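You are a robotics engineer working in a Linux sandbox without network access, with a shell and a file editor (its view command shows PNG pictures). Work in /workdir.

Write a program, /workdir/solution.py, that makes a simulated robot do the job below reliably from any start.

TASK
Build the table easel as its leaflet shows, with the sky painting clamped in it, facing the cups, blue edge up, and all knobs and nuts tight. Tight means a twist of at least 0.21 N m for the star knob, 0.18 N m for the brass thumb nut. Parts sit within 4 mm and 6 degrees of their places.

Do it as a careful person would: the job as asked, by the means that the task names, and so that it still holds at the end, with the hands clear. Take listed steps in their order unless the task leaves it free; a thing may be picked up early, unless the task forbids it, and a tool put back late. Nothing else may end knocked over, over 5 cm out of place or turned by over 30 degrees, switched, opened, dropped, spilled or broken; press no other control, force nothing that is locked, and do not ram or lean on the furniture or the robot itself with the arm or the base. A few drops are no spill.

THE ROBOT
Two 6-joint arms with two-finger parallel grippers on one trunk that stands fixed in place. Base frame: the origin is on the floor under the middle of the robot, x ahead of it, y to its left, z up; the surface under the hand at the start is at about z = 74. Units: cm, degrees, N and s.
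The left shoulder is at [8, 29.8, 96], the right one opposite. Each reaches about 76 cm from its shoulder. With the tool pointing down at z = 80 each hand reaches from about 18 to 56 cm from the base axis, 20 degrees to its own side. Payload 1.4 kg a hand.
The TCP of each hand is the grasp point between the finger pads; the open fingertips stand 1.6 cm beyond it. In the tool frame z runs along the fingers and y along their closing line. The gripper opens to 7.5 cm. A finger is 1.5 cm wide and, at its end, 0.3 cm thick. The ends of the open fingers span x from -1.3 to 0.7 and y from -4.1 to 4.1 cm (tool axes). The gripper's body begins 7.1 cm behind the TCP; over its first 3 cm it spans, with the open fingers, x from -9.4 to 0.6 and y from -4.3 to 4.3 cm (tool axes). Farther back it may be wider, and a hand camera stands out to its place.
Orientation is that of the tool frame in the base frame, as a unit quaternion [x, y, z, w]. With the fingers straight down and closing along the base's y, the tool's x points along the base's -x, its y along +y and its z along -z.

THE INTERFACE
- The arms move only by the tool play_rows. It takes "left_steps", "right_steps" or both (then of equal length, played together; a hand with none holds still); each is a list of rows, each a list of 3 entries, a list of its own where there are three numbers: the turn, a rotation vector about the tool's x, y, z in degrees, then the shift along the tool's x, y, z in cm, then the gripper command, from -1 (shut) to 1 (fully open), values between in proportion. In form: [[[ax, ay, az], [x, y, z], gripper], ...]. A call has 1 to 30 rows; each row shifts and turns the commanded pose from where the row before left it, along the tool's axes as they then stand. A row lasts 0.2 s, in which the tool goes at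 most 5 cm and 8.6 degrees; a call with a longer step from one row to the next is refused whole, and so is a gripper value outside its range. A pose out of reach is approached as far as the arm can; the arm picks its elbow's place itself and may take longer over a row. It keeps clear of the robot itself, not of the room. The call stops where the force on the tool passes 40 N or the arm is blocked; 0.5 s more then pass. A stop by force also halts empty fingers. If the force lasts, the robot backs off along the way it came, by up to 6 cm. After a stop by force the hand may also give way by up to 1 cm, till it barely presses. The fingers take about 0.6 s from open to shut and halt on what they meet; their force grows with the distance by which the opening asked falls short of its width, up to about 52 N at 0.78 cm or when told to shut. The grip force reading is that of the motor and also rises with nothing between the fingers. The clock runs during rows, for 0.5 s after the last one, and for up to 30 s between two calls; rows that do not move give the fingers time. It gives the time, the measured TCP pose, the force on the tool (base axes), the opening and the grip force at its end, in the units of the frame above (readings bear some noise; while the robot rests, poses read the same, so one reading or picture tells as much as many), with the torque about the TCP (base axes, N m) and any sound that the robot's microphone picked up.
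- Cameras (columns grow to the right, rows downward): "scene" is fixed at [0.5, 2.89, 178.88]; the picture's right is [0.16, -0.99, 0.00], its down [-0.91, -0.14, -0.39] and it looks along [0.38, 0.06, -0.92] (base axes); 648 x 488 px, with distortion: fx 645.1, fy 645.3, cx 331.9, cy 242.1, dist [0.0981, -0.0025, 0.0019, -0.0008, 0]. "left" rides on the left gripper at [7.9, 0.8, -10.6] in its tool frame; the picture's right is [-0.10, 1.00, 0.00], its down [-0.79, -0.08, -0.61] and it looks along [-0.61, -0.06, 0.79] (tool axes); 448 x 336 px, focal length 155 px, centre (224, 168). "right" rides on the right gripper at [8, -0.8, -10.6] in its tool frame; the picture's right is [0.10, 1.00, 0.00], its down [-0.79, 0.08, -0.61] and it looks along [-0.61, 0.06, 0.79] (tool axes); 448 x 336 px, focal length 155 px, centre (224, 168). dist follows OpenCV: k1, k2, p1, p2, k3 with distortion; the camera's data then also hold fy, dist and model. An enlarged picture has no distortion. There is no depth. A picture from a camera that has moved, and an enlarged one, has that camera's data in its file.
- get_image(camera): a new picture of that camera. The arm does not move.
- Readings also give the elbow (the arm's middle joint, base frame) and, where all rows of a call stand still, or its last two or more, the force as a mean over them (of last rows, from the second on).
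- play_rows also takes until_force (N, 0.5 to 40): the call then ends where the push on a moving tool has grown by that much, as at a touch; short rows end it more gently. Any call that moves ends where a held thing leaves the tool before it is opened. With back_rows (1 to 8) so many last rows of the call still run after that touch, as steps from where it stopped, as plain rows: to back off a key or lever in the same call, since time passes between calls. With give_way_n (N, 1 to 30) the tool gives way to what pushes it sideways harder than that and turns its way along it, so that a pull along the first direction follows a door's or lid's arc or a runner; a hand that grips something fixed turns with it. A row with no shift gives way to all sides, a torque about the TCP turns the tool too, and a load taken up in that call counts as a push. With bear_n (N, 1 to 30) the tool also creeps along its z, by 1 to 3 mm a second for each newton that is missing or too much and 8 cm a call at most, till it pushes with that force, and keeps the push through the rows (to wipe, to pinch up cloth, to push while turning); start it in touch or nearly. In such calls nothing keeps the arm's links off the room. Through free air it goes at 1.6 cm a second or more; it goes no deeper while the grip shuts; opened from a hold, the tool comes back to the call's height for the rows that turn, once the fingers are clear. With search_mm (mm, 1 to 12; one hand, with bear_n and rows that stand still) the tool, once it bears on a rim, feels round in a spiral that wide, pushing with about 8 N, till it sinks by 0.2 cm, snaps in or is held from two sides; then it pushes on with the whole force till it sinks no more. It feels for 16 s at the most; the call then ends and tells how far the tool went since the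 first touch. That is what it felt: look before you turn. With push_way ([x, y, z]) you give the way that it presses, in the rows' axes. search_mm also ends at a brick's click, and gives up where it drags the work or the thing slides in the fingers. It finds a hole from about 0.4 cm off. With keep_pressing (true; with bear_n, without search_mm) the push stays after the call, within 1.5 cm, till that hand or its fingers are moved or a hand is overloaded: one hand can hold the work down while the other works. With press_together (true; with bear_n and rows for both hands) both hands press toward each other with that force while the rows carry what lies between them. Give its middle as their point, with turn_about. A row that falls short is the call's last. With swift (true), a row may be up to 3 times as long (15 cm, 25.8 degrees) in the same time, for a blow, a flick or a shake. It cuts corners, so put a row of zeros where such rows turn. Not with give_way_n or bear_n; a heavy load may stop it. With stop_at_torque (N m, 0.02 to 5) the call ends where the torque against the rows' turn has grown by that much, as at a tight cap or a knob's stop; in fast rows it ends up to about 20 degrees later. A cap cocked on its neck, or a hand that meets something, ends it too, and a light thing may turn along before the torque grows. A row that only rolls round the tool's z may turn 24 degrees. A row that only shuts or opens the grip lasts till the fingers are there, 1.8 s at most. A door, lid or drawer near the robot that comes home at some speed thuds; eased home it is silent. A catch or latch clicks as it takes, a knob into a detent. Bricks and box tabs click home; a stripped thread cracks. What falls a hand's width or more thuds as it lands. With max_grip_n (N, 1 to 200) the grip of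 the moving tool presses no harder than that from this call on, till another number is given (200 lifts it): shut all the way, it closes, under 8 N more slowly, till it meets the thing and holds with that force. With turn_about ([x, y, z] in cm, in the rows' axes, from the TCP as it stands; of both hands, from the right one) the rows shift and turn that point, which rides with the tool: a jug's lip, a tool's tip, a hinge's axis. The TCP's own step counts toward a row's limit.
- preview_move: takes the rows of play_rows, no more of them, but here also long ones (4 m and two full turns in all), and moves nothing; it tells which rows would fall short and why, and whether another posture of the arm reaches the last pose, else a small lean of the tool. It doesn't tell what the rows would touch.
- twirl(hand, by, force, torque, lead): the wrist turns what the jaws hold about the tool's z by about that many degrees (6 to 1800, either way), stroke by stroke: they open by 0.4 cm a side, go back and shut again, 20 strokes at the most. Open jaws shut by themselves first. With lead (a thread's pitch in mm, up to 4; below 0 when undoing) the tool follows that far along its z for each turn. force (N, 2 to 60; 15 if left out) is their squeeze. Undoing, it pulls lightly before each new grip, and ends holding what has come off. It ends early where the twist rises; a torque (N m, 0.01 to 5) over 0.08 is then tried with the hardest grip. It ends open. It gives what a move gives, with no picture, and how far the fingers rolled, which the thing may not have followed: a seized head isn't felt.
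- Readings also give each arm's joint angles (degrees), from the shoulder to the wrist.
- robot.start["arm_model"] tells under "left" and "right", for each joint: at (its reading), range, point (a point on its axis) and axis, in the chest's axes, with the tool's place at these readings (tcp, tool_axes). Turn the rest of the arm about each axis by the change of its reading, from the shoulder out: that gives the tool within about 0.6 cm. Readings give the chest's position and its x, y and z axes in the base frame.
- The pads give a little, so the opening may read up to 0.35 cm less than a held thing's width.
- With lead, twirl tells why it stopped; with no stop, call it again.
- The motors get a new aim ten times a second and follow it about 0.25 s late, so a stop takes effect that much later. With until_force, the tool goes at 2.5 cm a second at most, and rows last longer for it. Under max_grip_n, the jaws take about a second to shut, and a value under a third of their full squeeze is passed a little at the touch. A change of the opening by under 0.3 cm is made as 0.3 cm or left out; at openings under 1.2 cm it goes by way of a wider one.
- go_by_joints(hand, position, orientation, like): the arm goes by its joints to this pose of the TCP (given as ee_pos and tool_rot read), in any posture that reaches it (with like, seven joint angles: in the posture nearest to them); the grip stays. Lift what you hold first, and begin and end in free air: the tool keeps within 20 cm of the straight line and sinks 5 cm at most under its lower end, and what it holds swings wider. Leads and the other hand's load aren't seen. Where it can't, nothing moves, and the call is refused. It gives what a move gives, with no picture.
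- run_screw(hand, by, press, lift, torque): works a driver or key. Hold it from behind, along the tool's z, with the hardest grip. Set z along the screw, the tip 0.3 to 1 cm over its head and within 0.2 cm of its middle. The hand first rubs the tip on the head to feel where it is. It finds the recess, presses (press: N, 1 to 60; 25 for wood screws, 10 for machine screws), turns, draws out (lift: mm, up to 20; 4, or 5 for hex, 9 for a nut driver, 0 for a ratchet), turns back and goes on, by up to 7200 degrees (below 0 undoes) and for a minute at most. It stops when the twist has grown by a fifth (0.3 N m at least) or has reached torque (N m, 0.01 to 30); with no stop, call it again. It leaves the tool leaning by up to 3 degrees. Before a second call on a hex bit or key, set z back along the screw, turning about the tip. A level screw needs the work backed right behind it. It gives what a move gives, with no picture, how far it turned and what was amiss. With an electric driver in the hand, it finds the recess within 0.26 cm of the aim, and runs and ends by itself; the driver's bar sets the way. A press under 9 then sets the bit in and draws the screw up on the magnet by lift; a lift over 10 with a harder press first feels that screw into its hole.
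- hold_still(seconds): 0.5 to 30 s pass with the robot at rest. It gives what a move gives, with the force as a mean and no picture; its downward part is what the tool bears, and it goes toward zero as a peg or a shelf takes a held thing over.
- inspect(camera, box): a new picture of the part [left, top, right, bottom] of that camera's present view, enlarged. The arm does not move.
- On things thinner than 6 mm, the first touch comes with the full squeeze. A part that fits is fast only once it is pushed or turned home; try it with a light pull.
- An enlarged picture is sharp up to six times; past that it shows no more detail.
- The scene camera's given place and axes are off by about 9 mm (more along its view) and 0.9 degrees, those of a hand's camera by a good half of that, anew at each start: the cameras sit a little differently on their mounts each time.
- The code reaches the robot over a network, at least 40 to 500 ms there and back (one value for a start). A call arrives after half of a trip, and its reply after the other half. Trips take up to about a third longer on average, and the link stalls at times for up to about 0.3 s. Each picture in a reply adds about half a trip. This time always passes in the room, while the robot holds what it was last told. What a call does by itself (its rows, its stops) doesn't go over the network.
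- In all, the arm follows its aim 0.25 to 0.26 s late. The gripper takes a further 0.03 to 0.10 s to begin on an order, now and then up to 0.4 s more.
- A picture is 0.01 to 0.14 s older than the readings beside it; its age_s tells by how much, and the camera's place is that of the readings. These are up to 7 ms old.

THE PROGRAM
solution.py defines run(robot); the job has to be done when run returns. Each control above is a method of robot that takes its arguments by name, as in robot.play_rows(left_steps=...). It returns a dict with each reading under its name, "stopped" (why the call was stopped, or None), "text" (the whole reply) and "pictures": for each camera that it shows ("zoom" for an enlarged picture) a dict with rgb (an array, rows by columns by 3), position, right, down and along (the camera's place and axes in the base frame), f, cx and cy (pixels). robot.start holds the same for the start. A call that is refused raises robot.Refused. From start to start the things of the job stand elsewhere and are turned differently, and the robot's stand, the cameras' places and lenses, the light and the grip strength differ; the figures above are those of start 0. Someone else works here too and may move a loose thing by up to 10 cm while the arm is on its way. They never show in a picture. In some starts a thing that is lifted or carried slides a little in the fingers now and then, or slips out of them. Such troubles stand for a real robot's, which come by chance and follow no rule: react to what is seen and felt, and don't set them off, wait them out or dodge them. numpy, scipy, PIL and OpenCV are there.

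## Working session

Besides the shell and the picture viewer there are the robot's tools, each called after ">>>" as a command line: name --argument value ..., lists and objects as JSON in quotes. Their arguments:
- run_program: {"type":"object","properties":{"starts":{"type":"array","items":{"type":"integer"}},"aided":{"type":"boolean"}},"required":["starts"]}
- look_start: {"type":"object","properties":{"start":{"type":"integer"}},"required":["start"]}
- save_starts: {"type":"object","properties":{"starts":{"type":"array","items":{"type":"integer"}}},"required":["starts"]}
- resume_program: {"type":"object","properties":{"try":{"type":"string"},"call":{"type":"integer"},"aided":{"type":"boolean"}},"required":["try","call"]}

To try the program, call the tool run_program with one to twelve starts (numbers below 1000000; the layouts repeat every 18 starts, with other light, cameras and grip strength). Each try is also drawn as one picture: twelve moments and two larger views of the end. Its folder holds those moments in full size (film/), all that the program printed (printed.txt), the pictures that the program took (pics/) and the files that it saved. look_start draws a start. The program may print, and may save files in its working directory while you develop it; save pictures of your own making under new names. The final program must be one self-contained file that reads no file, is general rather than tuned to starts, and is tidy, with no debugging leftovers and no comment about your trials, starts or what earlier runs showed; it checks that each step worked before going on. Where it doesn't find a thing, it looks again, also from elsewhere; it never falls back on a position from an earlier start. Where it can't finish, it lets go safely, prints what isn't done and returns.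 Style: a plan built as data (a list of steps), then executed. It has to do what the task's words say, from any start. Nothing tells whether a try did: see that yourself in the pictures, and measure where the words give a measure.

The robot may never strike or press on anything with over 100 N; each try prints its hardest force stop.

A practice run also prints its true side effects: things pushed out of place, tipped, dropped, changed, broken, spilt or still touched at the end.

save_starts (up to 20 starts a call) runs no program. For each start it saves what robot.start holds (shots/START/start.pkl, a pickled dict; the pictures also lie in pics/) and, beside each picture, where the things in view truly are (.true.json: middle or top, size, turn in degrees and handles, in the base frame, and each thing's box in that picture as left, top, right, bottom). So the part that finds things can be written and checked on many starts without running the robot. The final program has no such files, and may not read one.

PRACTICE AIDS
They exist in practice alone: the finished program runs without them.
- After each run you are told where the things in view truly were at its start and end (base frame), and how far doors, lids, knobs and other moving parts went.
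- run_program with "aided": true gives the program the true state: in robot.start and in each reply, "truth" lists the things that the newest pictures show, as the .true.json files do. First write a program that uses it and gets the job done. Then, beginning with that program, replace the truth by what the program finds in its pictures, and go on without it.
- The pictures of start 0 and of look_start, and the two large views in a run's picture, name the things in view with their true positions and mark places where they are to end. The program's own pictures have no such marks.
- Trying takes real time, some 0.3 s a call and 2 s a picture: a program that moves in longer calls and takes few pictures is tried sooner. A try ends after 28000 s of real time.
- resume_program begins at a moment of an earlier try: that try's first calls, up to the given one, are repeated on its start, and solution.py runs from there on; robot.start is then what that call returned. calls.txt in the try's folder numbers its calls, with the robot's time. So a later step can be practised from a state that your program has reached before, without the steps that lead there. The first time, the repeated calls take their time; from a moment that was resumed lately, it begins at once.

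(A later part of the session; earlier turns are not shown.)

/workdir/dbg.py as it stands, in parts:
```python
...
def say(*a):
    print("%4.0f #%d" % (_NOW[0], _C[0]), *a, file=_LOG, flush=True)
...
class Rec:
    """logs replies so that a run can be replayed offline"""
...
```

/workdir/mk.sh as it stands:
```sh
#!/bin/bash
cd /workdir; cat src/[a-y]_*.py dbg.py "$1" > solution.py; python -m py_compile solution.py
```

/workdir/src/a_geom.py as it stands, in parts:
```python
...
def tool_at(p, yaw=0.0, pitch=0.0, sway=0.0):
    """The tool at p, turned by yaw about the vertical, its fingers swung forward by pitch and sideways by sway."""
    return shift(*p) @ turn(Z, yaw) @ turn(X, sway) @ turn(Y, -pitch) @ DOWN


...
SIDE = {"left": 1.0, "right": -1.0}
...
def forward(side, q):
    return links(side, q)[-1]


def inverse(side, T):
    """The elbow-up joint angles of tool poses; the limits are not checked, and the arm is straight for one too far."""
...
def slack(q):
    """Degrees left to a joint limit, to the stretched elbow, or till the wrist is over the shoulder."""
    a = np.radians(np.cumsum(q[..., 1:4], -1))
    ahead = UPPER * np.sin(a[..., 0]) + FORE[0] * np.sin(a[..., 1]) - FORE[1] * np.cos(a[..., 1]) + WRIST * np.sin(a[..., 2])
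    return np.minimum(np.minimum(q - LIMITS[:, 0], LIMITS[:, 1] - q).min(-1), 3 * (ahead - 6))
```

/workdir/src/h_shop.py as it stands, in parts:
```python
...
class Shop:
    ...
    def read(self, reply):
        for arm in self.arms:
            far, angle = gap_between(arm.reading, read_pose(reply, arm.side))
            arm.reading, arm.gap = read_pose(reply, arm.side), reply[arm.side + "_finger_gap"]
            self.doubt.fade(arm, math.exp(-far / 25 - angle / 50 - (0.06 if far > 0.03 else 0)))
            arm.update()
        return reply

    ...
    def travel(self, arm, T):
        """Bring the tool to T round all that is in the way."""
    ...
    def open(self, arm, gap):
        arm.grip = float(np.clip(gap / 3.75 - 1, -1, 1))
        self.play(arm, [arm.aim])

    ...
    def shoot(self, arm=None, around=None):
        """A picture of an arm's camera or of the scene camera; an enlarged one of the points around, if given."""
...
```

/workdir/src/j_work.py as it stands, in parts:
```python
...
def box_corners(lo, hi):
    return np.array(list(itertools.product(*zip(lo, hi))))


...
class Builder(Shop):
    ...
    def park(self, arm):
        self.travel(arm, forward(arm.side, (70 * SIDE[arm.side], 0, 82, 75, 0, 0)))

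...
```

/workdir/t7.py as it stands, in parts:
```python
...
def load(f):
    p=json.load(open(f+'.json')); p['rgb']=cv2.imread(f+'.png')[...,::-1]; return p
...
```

```bash
cd /workdir; cat dbg.py exp5.py fake.py replay.py dev.py lg.sh mont.py; cat shots/0/pics/000_scene.true.json | head -c 5000
```

```text
import pickle, time as _time, traceback
_LOG = open("log.txt", "w"); _N = [0]; _T0 = _time.time(); _NOW = [0]
np.set_printoptions(precision=2, suppress=True, linewidth=200)
def say(*a):
    print("%4.0f #%d" % (_NOW[0], _C[0]), *a, file=_LOG, flush=True)
def _draw(view, bodies, screens):
    im = view.rgb.copy()
    for b in bodies:
        P, D = view.visible(b, screens)
        if len(P) == 0: continue
        U, N, _, Q = view.normals(b.T, P, D); o, w = view.edges_near(U, N, 2)
        for u, oo, ww in zip(U, o, w):
            cv2.circle(im, (int(u[0] * 16), int(u[1] * 16)), 10, (0, 255, 255) if ww > 0 and abs(oo) < 1 else (255, 0, 0), -1, cv2.LINE_AA, 4)
    return im
def note(what, *a):
    if what == "play":
        side, n, options, r = a; _NOW[0] = r["time"]
        extra = " | ".join(l for l in r["text"].split("\n") if l and not l.startswith(("time", "left_", "right_", "chest", "truth", "left joints", "right joints")))[:300]
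        say("  play", side[0], n, options or "", np.array(r[side + "_ee_pos"]), "F", r[side + "_wrist_force"], "M", r[side + "_torque"], "gap", r[side + "_finger_gap"], extra)
    elif what == "study":
        views, shares, shop = a; _N[0] += 1
        say("  study", _N[0], " ".join("%s %.2f/%d" % (b.kind, s, n) for b, (s, n) in shares.items()))
        scr = shop.screens(); ims = [_draw(v, list(shares), scr) for v in views]
        h = max(i.shape[0] for i in ims)
        cv2.imwrite("v%03d.jpg" % _N[0], np.hstack([np.pad(i, ((0, h - len(i)), (0, 0), (0, 0))) for i in ims])[..., ::-1])
    else:
        say(what, *a)
NAMES = {'easel base': 'base', 'foot beam': 'beam', 'star knob': 'knob', 'easel upright': 'upright', 'ledge peg': 'peg', 'canvas ledge': 'ledge', 'sky painting': 'painting', 'top clamp': 'clamp', 'head rail': 'rail', 'brass thumb nut': 'nut', 'dipper cup': 'cup'}
def truth_pose(t):
    T = on_table(t['centre'][0], t['centre'][1], t['yaw'])
    if t['name'] == 'easel upright': T = T @ shift(0, -13.1, .9) @ turn(X, -90)
    if t['name'] == 'sky painting': T = T @ shift(z=.8)
    return T
def fmt(T):
    return "%s %s" % (T[:3, 3].round(2), np.degrees(log3(T[:3, :3])).round(1))
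class Rec:
    """logs replies so that a run can be replayed offline"""
    def __init__(self, robot):
        self.robot, self.start, self.Refused = robot, robot.start, robot.Refused
        self.f = open("replies.pkl", "wb"); self.save("start", {}, robot.start)
    def save(self, name, k, r):
        r = dict(r); r["pictures"] = {c: dict(p, rgb=cv2.imencode(".png", p["rgb"])[1]) for c, p in (r.get("pictures") or {}).items()}
        pickle.dump((name, k, r), self.f); self.f.flush()
    def __getattr__(self, name):
        def call(**k):
            r = getattr(self.robot, name)(**k); self.save(name, k, r); _C[0] += 1; return r
        return call
_C = [0]
import sys, types, os
def _expose():
    m = sys.modules.setdefault(__name__, types.ModuleType(__name__)); m.__dict__.update(globals())
class _P(pickle.Pickler):
    def persistent_id(self, o):
        if isinstance(o, Shape):
            return next((k for k, s in SHAPES.items() if s is o), None)
        return "robot" if isinstance(o, Rec) else None
    def reducer_override(self, o):
        if isinstance(o, type) and globals().get(o.__name__) is o: return (eval, ("__import__('builtins')._G[%r]" % o.__name__,))
        return NotImplemented
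def checkpoint(w, name):
    _P(open("state_%s.pkl" % name, "wb")).dump((_C[0], w)); say("CHECKPOINT", name)
def restore(robot, path):
    import builtins; builtins._G = globals()
    rec = Rec(robot)
    class U(pickle.Unpickler):
        def persistent_load(self, k): return rec if k == "robot" else SHAPES[k]
    _C[0], w = U(open(path, "rb")).load()
    return w
def truths(w, reply=None):
    r = w.robot.get_image(camera="scene")
    return r.get("truth", [])
def setup(robot):
    w = Builder(Rec(robot))
    for t in robot.start["truth"]:
        k = NAMES[t["name"]]
        b = w.add(k, truth_pose(t), LYING * [1, .2, .2])
        if k == "base": w.base = b
    for arm in w.arms:
        w.study([View(robot.start["pictures"][arm.side], arm.camera)], arm.fingers)
    L, R = w.arms
    w.park(L)
    for p, yaw, pitch in (((33, -14, 99), 0, 0), ((35, -5, 97), 60, 10), ((36, 4, 95), 20, 20), ((30, -18, 97), 80, 20)):
        w.travel(R, tool_at(p, yaw, pitch)); w.look(R)
    w.park(R)
    for p, yaw, pitch in (((33, 18, 95), 0, 0), ((35, 30, 94), -60, 10), ((40, 8, 92), 40, 20), ((40, 15, 92), -80, 30)):
        w.travel(L, tool_at(p, yaw, pitch)); w.look(L)
    return w
RESUME = ("029_start12", 7)
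UPTO = 12
def do(w, n):
    seat = SEATS[n]
    if n == 3:
        t0 = _time.time(); c, pick, put = w.plan_place(SEATS[3:]); say("base", c, _time.time() - t0, put and fmt(put.pose))
        if pick: w.shift_part(w.base, pick, put)
        ghosts = []; parts = {kind: iter(w.loose(kind)) for kind in HANDLING}; used = []
        for s in SEATS[3:]:
            part = next(parts[s.kind]); then = w.fixed_things(used) + ghosts
            puts = w.puts(s, [b for b in then if b is not part]); c = best_pair(w.picks(part, then), puts)[0]
            if c > RELAY + 2 and s.kind != "painting":
                c2, pick, put = w.plan_relay(part, puts, w.fixed_things(), then); say("relay", s.kind, "%.1f %.1f" % (c, c2), pick and pick.arm.side, put and fmt(put.pose))
                if c2 + 5 < c: w.shift_part(part, pick, put)
            ghosts.append(Body(s.kind, SHAPES[s.kind], w.site(s), FIRM)); used.append(part)
    for _ in range(2):
        now = w.fixed_things()
        c, pick, put, part = min([best_pair(w.picks(p, now), w.puts(seat, w.fixed_things([p]))) + (p,) for p in w.loose(seat.kind)], key=lambda o: o[0])
        if pick: break
        c2, pick, put = w.plan_relay(part, w.puts(seat, w.fixed_things([part])), now, now); say("late relay", seat.kind, c2, pick and pick.arm.side, put and fmt(put.pose))
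        w.shift_part(part, pick, put)
    say("choose", seat.kind, "%.1f" % c, pick.arm.side, HANDLING[seat.kind].grasps.index(pick.grasp))
    w.pick(part, pick); arm = pick.arm
    spin = inv(w.site(seat)) @ put.pose
    rest = {"knob": 0.7, "nut": 0.5}.get(seat.kind, 0)
    w.insert(arm, seat._replace(pose=shift(z=rest) @ seat.pose, depth=seat.depth - rest), spin)
    doubt = play((1, 1, 1), (.03, .03, .1)) if seat.kind == "upright" else play(0.5, (.1, .1, .3))
    w.release(arm, min(pick.grasp.opening, pick.grasp.width + 1.2), w.base, w.site(seat, w.out_of(seat, part)) @ spin, doubt)
    w.jolt(0.3)
    w.withdraw(arm); w.look(arm)
    if seat.kind == "upright": w.posts[int(np.sign(seat.pose[0, 3]))] = part
    say("seated", seat.kind, fmt(inv(seat.pose @ spin) @ part.local), [(t["centre"], t["yaw"], t["tilt"]) for t in truths(w) if NAMES.get(t["name"]) in (seat.kind, "base")])
    if rest: w.tighten(seat, part)
def run(robot):
  try:
    w = restore(robot, "/workdir/runs/%s/state_%d.pkl" % RESUME) if RESUME else setup(robot)
    for n in range(RESUME[1] if RESUME else 0, UPTO):
        checkpoint(w, n); do(w, n)
    checkpoint(w, UPTO)
  except Exception:
    say(traceback.format_exc())
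"""python fake.py layouts... : runs solution.py on a kinematic robot whose world is the program's own model"""
import sys,os,pickle,json,time,numpy as np
def run(s,code):
    os.makedirs('/workdir/tmp/fake%d'%s,exist_ok=True); os.chdir('/workdir/tmp/fake%d'%s)
    G={'__name__':'sol'}; exec(compile(code,'solution.py','exec'),G); G['Rec']=lambda r:r; G['checkpoint']=lambda *a:None; G['truths']=lambda *a:[]
    R=G['Rotation']
    class Fake:
        Refused=type('Refused',(Exception,),{})
        def __init__(f):
            f.start=pickle.load(open('/workdir/shots/%d/start.pkl'%s,'rb')); T={}
            for c in ['scene','left','right']:
                for t in json.load(open(f'/workdir/shots/{s}/pics/000_{c}.true.json'))['things']: T[(t['name'],tuple(t['centre']))]=t
            f.start['truth']=list(T.values()); f.r={k:v for k,v in f.start.items() if k not in('pictures','truth')}; f.T={h:G['read_pose'](f.start,h) for h in('left','right')}; f.n=0
        def play_rows(f,**k):
            G['_C'][0]+=1; f.r['stopped']=None; f.r['text']=''
            for h in f.T:
                for a,b,g in k.get(h+'_steps',[]):
                    assert np.linalg.norm(a)<8.61 and np.linalg.norm(b)<5,(a,b)
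                    f.T[h]=f.T[h]@G['twist'](np.r_[np.radians(a),b]); f.r[h+'_finger_gap']=3.75*(1+g) if g>-1 else G['W'].__dict__.get('width',0); f.r['time']+=.2
                f.r[h+'_ee_pos']=f.T[h][:3,3].round(4).tolist(); f.r[h+'_tool_rot']=R.from_matrix(f.T[h][:3,:3]).as_quat().tolist()
            if 'stop_at_torque' in k: f.r['stopped']='torque'
            return dict(f.r)
    S=G['Shop']; B=G['Builder']; init=S.__init__; clasp=B.clasp
    def spy(self,robot): G['W']=self; init(self,robot)
    def fclasp(self,arm,part,held,*a,**k): self.width=held.width; return clasp(self,arm,part,held,*a,**k)
    S.__init__=spy; B.clasp=fclasp; S.shoot=lambda *a,**k:None
    S.study=lambda self,views,targets=None,**k:{t:(1.0,100) for t in self.things}
    if 'fake_hook' in G: G['fake_hook']()
    t=time.time(); G['run'](Fake()); G['_LOG'].close()
    L=open('log.txt').read().split('\n'); print('==',s,'%.0fs'%(time.time()-t))
    keep=os.environ.get('K','choose|stroke|relay|Trouble|Error|File|base')
    import re; print('\n'.join(l[:170] for l in L if re.search(keep,l) and '  play' not in l and 'turned' not in l))
if __name__=='__main__':
    code=open('/workdir/solution.py').read()
    for s in sys.argv[1:]: run(int(s),code)
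"""python -i replay.py RUNDIR [script]: runs the try's own solution.py (or the given one) against the logged replies"""
import sys,os,pickle,cv2
class End(BaseException): pass
class Replay:
    Refused=type('Refused',(Exception,),{})
    def __init__(s,d,stop=10**9):
        s.f=open(d+'/replies.pkl','rb'); s.n=-1; s.stop=stop; s.start=s.next('start')
    def next(s,name):
        s.n+=1
        if s.n>s.stop: raise End()
        try: n,k,r=pickle.load(s.f)
        except EOFError: raise End()
        if n!=name: print('diverged at',s.n,n,name); raise End()
        for p in r['pictures'].values(): p['rgb']=cv2.imdecode(p['rgb'],1)
        return r
    def __getattr__(s,name): return lambda **k: s.next(name)
def replay(d,stop=10**9,src=None):
    d=os.path.abspath(d); code=open(src or d+'/solution.py').read(); os.makedirs('/workdir/tmp/replay',exist_ok=True); os.chdir('/workdir/tmp/replay')
    G={}; exec(compile(code,'solution.py','exec'),G); G['Rec'].save=lambda *a:None; G['checkpoint']=lambda *a:None
    init=G['Shop'].__init__
    def spy(self,robot): G['W']=self; init(self,robot)
    G['Shop'].__init__=spy
    shoot=G['Shop'].shoot; G['SHOTS']=[]
    def keep(self,*a,**k): G['W']=self; v=shoot(self,*a,**k); G['SHOTS']=G['SHOTS'][-5:]+[v]; return v
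    G['Shop'].shoot=keep
    try: G['run'](Replay(d,stop))
    except End: pass
    os.chdir('/workdir'); return G
import pickle,glob,json,sys,time
for f in sorted(glob.glob('/workdir/src/[a-y]_*.py')): exec(compile(open(f).read(),f,'exec'))
np.set_printoptions(precision=2,suppress=True,linewidth=170)
def draw(view,bodies,screens=None,scale=1,gamma=1):
    im=cv2.resize((255*(view.rgb/255)**gamma).astype(np.uint8),None,fx=scale,fy=scale,interpolation=cv2.INTER_CUBIC)
    for b in bodies:
        P,D=view.visible(b,screens if screens is not None else bodies,spacing=3.0/min(scale,1.5))
        if len(P)==0: continue
        U,N,_,Q=view.normals(b.T,P,D); o,w=view.edges_near(U,N,2)
        for u,oo,ww in zip(U,o,w):
            p=((u+.5)*scale-.5)*16
            cv2.circle(im,(int(p[0]),int(p[1])),14,(0,255,255) if ww>0 and abs(oo)<1 else (255,0,0),-1,cv2.LINE_AA,4)
    return im
def sheet(ims,path='tmp/a.png',cols=3,size=None):
    h=max(i.shape[0] for i in ims);w=max(i.shape[1] for i in ims)
    W=np.zeros((h*((len(ims)+cols-1)//cols),w*cols,3),np.uint8)
    for k,i in enumerate(ims): W[k//cols*h:k//cols*h+i.shape[0],k%cols*w:k%cols*w+i.shape[1]]=i
    cv2.imwrite(path,W[...,::-1])
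def shift_search(view,bodies,screens,R=60,step=1):
    US=[];NS=[]
    for b in bodies:
        P,D=view.visible(b,screens,spacing=6)
        if len(P): U,N,_,Q=view.normals(b.T,P,D); US.append(U);NS.append(N)
    if not US: return None,0
    U=np.vstack(US);N=np.vstack(NS)
    k=np.random.default_rng(0).permutation(len(U))[:200];U=U[k];N=N[k]
    g=np.stack(np.meshgrid(np.arange(-R,R+1,step),np.arange(-R,R+1,step)),-1).reshape(-1,2)
    S=view.response(U[:,None]+g[None],N); S=(S/(S+5)).mean(0)
    d=g[S.argmax()]; c=U.mean(0)
    a,b=unit(view.rays(c+d)),unit(view.rays(c))
    T=view.camera.T.copy(); T[:3,:3]=exp3(np.cross(a,b))@T[:3,:3]; view.camera.place(T)
    return d,S.max()
NAMES={'easel base':'base','foot beam':'beam','star knob':'knob','easel upright':'upright','ledge peg':'peg','canvas ledge':'ledge','sky painting':'painting','top clamp':'clamp','head rail':'rail','brass thumb nut':'nut','dipper cup':'cup'}
def truth_pose(t):
    T=on_table(t['centre'][0],t['centre'][1],t['yaw'])
    if t['name']=='easel upright': T=T@shift(0,-13.1,.9)@turn(X,-90)
    if t['name']=='sky painting': T=T@shift(z=.8)
    return T
def start_truth(s):
    T={}
    for c in ['scene','left','right']:
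        for t in json.load(open(f'/workdir/shots/{s%18}/pics/000_{c}.true.json'))['things']: T[(t['name'],tuple(t['centre']))]=t
    return [Body(NAMES[t['name']],SHAPES[NAMES[t['name']]],truth_pose(t)) for t in T.values()]
def read_pose(r,h): return pose(Rotation.from_quat(r[h+'_tool_rot']).as_matrix(),r[h+'_ee_pos'])
def plot(xs,ys,xr=None,yr=None,size=(220,220),title='',colors=None,line=False):
    xs,ys=np.asarray(xs,float),np.asarray(ys,float); xr=xr or (xs.min(),xs.max()); yr=yr or (ys.min(),ys.max())
    im=np.full((size[1],size[0],3),255,np.uint8); f=lambda x,y:(int((x-xr[0])/(xr[1]-xr[0]+1e-9)*(size[0]-1)),int((yr[1]-y)/(yr[1]-yr[0]+1e-9)*(size[1]-1)))
    cv2.line(im,f(xr[0],0),f(xr[1],0),(180,180,180)); cv2.line(im,f(0,yr[0]),f(0,yr[1]),(180,180,180)); cv2.rectangle(im,(0,0),(size[0]-1,size[1]-1),(0,0,0))
    for i,(x,y) in enumerate(zip(xs,ys)):
        cv2.circle(im,f(x,y),2,colors[i] if colors is not None else (0,0,200),-1)
        if line and i: cv2.line(im,f(xs[i-1],ys[i-1]),f(x,y),(0,0,200))
    cv2.putText(im,'%s x%.3g..%.3g y%.3g..%.3g'%((title,)+tuple(xr)+tuple(yr)),(3,12),0,0.36,(0,0,0)); return im
#!/bin/bash
# lg.sh [run] [pattern to drop] : the log of a run, without plays and studies
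d=$(ls -d /workdir/runs/${1:-*}* | tail -1); grep -vE "  (${2:-play|study})" $d/log.txt | cut -c1-${W:-200}
import sys,glob
from PIL import Image, ImageDraw
def mont(files,out,cols=3,scale=1.0):
    ims=[Image.open(f).convert('RGB') for f in files]
    w=int(max(i.width for i in ims)*scale);h=int(max(i.height for i in ims)*scale)
    rows=(len(ims)+cols-1)//cols
    W=Image.new('RGB',(w*cols,h*rows))
    for k,(im,f) in enumerate(zip(ims,files)):
        if scale!=1: im=im.resize((int(im.width*scale),int(im.height*scale)),Image.LANCZOS)
        d=ImageDraw.Draw(im); d.text((3,3),f.split('/')[-1],fill=(255,255,0))
        W.paste(im,((k%cols)*w,(k//cols)*h))
    W.save(out)
if __name__=='__main__':
    mont(sys.argv[4:],sys.argv[1],int(sys.argv[2]),float(sys.argv[3]))
{"time_s": 0.0, "things": [{"name": "easel base", "centre": [33.2, 14.8, 77.5], "size": [25.0, 14.5, 7.0], "yaw": -94.0, "tilt": 0, "foot_top_z": [74.0, 81.0], "box": [209, 237, 375, 351]}, {"name": "foot beam", "centre": [17.6, 14.1, 75.8], "size": [24.0, 4.0, 3.6], "yaw": -91.0, "tilt": 0, "foot_top_z": [74.0, 77.6], "box": [204, 357, 358, 395]}, {"name": "easel upright", "centre": [28.0, 32.2, 74.9], "size": [1.8, 1.8, 26.2], "yaw": -88.0, "tilt": 90, "foot_top_z": [74.0, 75.8], "box": [165, 235, 203, 368]}, {"name": "ledge peg", "centre": [22.4, 20.0, 76.4], "size": [1.4, 1.4, 4.9], "yaw": 104.0, "tilt": 0, "foot_top_z": [74.0, 78.9], "box": [243, 341, 254, 354]}, {"name": "dipper cup", "centre": [17.8, -2.4, 75.7], "size": [4.4, 4.4, 3.4], "yaw": -95.0, "tilt": 0, "foot_top_z": [74.0, 77.4], "box": [371, 384, 399, 401]}, {"name": "easel upright", "centre": [28.3, 37.6, 74.9], "size": [1.8, 1.8, 26.2], "yaw": -85.0, "tilt": 90, "foot_top_z": [74.0, 75.8], "box": [136, 229, 170, 364]}, {"name": "ledge peg",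 "centre": [22.4, 24.3, 76.4], "size": [1.4, 1.4, 4.9], "yaw": -16.0, "tilt": 0, "foot_top_z": [74.0, 78.9], "box": [216, 337, 228, 351]}, {"name": "dipper cup", "centre": [59.1, -2.0, 75.7], "size": [4.4, 4.4, 3.4], "yaw": 117.0, "tilt": 0, "foot_top_z": [74.0, 77.4], "box": [396, 154, 420, 184]}, {"name": "canvas ledge", "centre": [29.2, 48.8, 76.0], "size": [21.0, 5.6, 4.0], "yaw": -168.0, "tilt": 0, "foot_top_z": [74.0, 78.0], "box": [106, 255, 112, 283]}, {"name": "sky painting", "centre": [44.1, -16.2, 81.3], "size": [18.0, 1.8, 13.0], "yaw": -86.0, "tilt": 0, "foot_top_z": [74.8, 87.8], "box": [441, 253, 534, 267]}, {"name": "top clamp", "centre": [32.9, -9.6, 75.1], "size": [15.0, 5.8, 2.3], "yaw": -87.0, "tilt": 0, "foot_top_z": [74.0, 76.3], "box": [391, 292, 482, 337]}, {"name": "head rail", "centre": [23.8, -7.6, 74.6], "size": [13.6, 2.4, 1.2], "yaw": 86.0, "tilt": 0, "foot_top_z": [74.0, 75.2], "box": [377, 351, 463, 386]}, {"name": "star knob", "centre": [27.3, -26.1, 74.7], "size": [3.2, 3.2, 1.5], "yaw": 91.0, "tilt": 0, "foot_top_z": [74.0, 75.5], "box": [528, 354, 549, 374]}, {"name": "brass thumb nut", "centre": [46.2, 35.2, 74.7], "size": [2.6, 2.6, 1.5], "yaw": 81.0, "tilt": 0, "foot_top_z": [74.0, 75.5], "box": [187, 210, 200, 215]}, {"name": "star knob", "centre": [33.3, -25.3, 74.7], "size": [3.2, 3.2, 1.5], "yaw": 0.0, "tilt": 0, "foot_top_z": [74.0, 75.5], "box": [523, 317, 545, 337]}, {"name": "brass thumb nut", "centre": [49.8, 8.3, 74.7], "size": [2.6, 2.6, 1.5], "yaw": -87.0, "tilt": 0, "foot_top_z": [74.0, 75.5], "box": [338, 203, 353, 217]}]}
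```

View /workdir/start0/pics/000_scene.png

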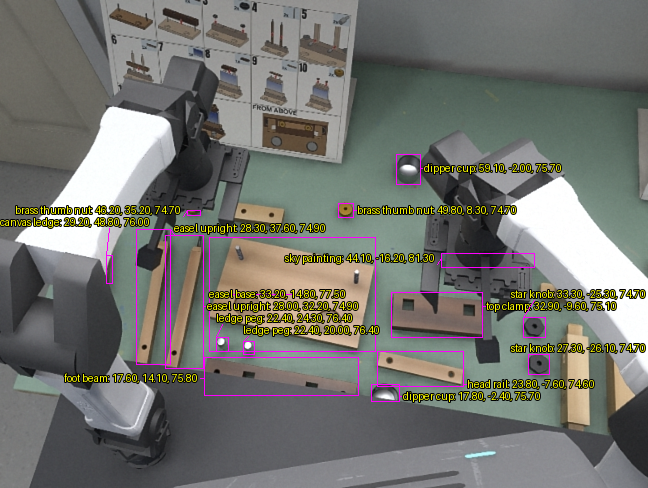

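```bash
cd /workdir; ls runs | tail -50; du -sh runs; ls start0/pics; ls shots/5/pics; python - <<'E'
import pickle,numpy as np
for s in range(18):
    d=pickle.load(open(f'shots/{s}/start.pkl','rb')); p=d['pictures']['scene']
    print(s,np.round(p['position'],0),np.round(p['along'],2),round(p['f']),p['rgb'].shape,d['left_ee_pos'],d['right_ee_pos'],d['chest position'] if 'chest position' in d else '')
print(d.keys())
E
```

```text
002_start1
003_start9
004_start16
005_start0
006_start12
006_start3
006_start9
007_start7
008_start13
008_start16
008_start7
009_start13
009_start2
009_start4
009_start5
009_start6
009_start8
010_start3
011_start12
012_start12
013_start12
014_start30
015_start30
016_start12
017_start12
018_start12
019_start12
020_start12
021_start12
022_start12
023_start12
024_start12
025_start12
026_start12
027_start12
028_start12
029_start12
030_start12
900M	runs
000_left.json
000_left.png
000_right.json
000_right.png
000_scene.json
000_scene.png
000_left.json
000_left.png
000_left.true.json
000_right.json
000_right.png
000_right.true.json
000_scene.json
000_scene.png
000_scene.true.json
0 [  0.   3. 179.] [ 0.38  0.06 -0.92] 645 (488, 648, 3) [34.43, 27.4, 96.58] [25.84, -8.71, 100.78] [-0.02, -0.01, 96.0]
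1 [ 26. -11. 178.] [ 0.18  0.25 -0.95] 466 (488, 648, 3) [28.05, 18.14, 101.39] [31.98, -9.57, 96.28] [0.01, -0.01, 95.99]
2 [ 19.  20. 186.] [ 0.18 -0.09 -0.98] 452 (488, 648, 3) [28.86, 16.88, 100.81] [28.51, -42.28, 96.35] [0.01, 0.01, 95.98]
3 [ 13.  30. 207.] [ 0.24 -0.16 -0.96] 645 (488, 648, 3) [34.27, 19.61, 96.56] [31.33, -11.52, 96.58] [0.0, -0.01, 95.99]
4 [  1. -28. 209.] [ 0.28  0.2  -0.94] 585 (488, 648, 3) [33.84, 20.39, 96.56] [31.24, -11.73, 96.56] [-0.01, 0.02, 96.01]
5 [ 27.  68. 158.] [ 0.23 -0.6  -0.77] 451 (488, 648, 3) [26.27, 7.41, 100.3] [28.54, -17.31, 100.91] [-0.01, 0.02, 96.01]
6 [ 27.  85. 141.] [ 0.1  -0.78 -0.62] 512 (488, 648, 3) [29.31, 15.93, 101.77] [26.08, -7.75, 99.86] [0.01, -0.02, 96.0]
7 [ 14. 101. 117.] [ 0.23 -0.89 -0.4 ] 550 (488, 648, 3) [33.22, 21.07, 96.59] [27.03, -3.71, 96.53] [0.01, 0.03, 95.98]
8 [ 32.  85. 147.] [ 0.13 -0.73 -0.67] 475 (488, 648, 3) [30.88, 24.63, 96.51] [27.26, -0.95, 96.6] [0.0, -0.03, 96.0]
9 [ -5.  26. 209.] [ 0.38 -0.09 -0.92] 645 (488, 648, 3) [32.36, 22.76, 96.52] [32.25, -9.24, 96.52] [-0.02, -0.0, 96.0]
10 [  9.  36. 209.] [ 0.19 -0.23 -0.95] 547 (488, 648, 3) [28.58, 17.2, 99.3] [26.03, -8.26, 99.14] [0.01, 0.01, 96.0]
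11 [ 26.  87. 135.] [ 0.2  -0.77 -0.61] 508 (488, 648, 3) [31.4, 11.42, 96.56] [31.98, -9.86, 96.55] [-0.0, -0.01, 96.01]
12 [  2.  14. 217.] [ 0.26 -0.   -0.97] 645 (488, 648, 3) [30.44, 13.65, 99.67] [31.25, -11.8, 96.57] [-0.01, 0.0, 96.03]
13 [ 23.  20. 182.] [ 0.2  -0.14 -0.97] 497 (488, 648, 3) [26.74, 6.27, 96.24] [29.61, -15.46, 99.47] [-0.01, -0.0, 95.99]
14 [ 12.  -6. 182.] [ 0.22  0.06 -0.97] 460 (488, 648, 3) [31.66, 23.83, 102.46] [26.79, -5.93, 101.09] [0.0, 0.01, 96.03]
15 [ 20. -20. 175.] [ 0.18  0.25 -0.95] 479 (488, 648, 3) [36.9, 26.07, 96.54] [26.89, -5.16, 96.53] [-0.01, -0.01, 95.99]
16 [  7.  66. 151.] [ 0.42 -0.48 -0.77] 508 (488, 648, 3) [29.34, 16.09, 98.71] [31.23, -11.86, 96.56] [-0.02, 0.01, 96.01]
17 [  8. -31. 205.] [ 0.32  0.24 -0.92] 645 (488, 648, 3) [30.72, 13.0, 96.53] [29.52, -15.56, 101.15] [-0.01, 0.01, 96.0]
dict_keys(['stopped', 'text', 'time', 'left_ee_pos', 'left_tool_rot', 'left_wrist_force', 'left_torque', 'left_finger_gap', 'left_grasp_force', 'left_joint angles', 'left_elbow', 'right_ee_pos', 'right_tool_rot', 'right_wrist_force', 'right_torque', 'right_finger_gap', 'right_grasp_force', 'right_joint angles', 'right_elbow', 'chest position', 'chest axes', 'pictures', 'arm_model'])
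```

```bash
cd /workdir; cat > exp8.py <<'E'
TOUR = (((31, 45, 96), 0, -10), ((33, 30, 95), -75, 5), ((42, 22, 97), -10, 15), ((31, 10, 95), 60, -5), ((38, 2, 96), -40, 10))
def run(robot):
  try:
    w = Builder(Rec(robot))
    for arm in w.arms: w.park(arm)
    w.shoot()
    for xs in ((13, 45), (45, 77)):
        for ys in ((-45, -10), (-10, 25), (25, 60)):
            w.shoot(None, box_corners((xs[0], ys[0], 74), (xs[1], ys[1], 78)))
    for arm in w.arms:
        k = SIDE[arm.side]
        for (x, y, z), yaw, pitch in TOUR:
            w.travel(arm, tool_at((x, k * y, z), k * yaw, pitch)); w.shoot(arm)
        w.park(arm)
  except Exception:
    say(traceback.format_exc())
E
./mk.sh exp8.py; python - <<'E'
exec(open('dev.py').read())
print(forward('left',(70,0,82,75,0,0))[:3,3])
TOUR = (((31, 45, 96), 0, -10), ((33, 30, 95), -75, 5), ((42, 22, 97), -10, 15), ((31, 10, 95), 60, -5), ((38, 2, 96), -40, 10))
for p,y,t in TOUR:
    q=inverse('left',tool_at(p,y,t)); print(q,slack(q))
E
K='Trouble|Error|File' python fake.py 0 7; tail -3 tmp/fake0/log.txt | cut -c1-200
```

```text
[ 16.52  58.91 107.91]
[ 24.96  21.19  86.42  81.47   4.2  -24.63] 6.530713465812411
[ -5.83   1.38 109.32  67.52  -4.67 -69.1 ] 20.477939372560954
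[-12.53  16.93  86.62  61.47   0.66   2.45] 26.532544403785145
[-28.17  10.24 101.26  68.66  -5.    88.16] 19.338659480097363
[-41.15  36.38  60.16  73.47   0.2    1.13] 14.531713599562977
== 0 0s

== 7 0s

  34 #12   play r 12  [ 31. -10.  95.] F [-1.1, -0.4, -0.1] M [0.01, -0.03, -0.02] gap 7.5 
  38 #13   play r 16  [38. -2. 96.] F [-1.1, -0.4, -0.1] M [0.01, -0.03, -0.02] gap 7.5 
  42 #14   play r 24  [ 16.52 -58.91 107.91] F [-1.1, -0.4, -0.1] M [0.01, -0.03, -0.02] gap 7.5 
```

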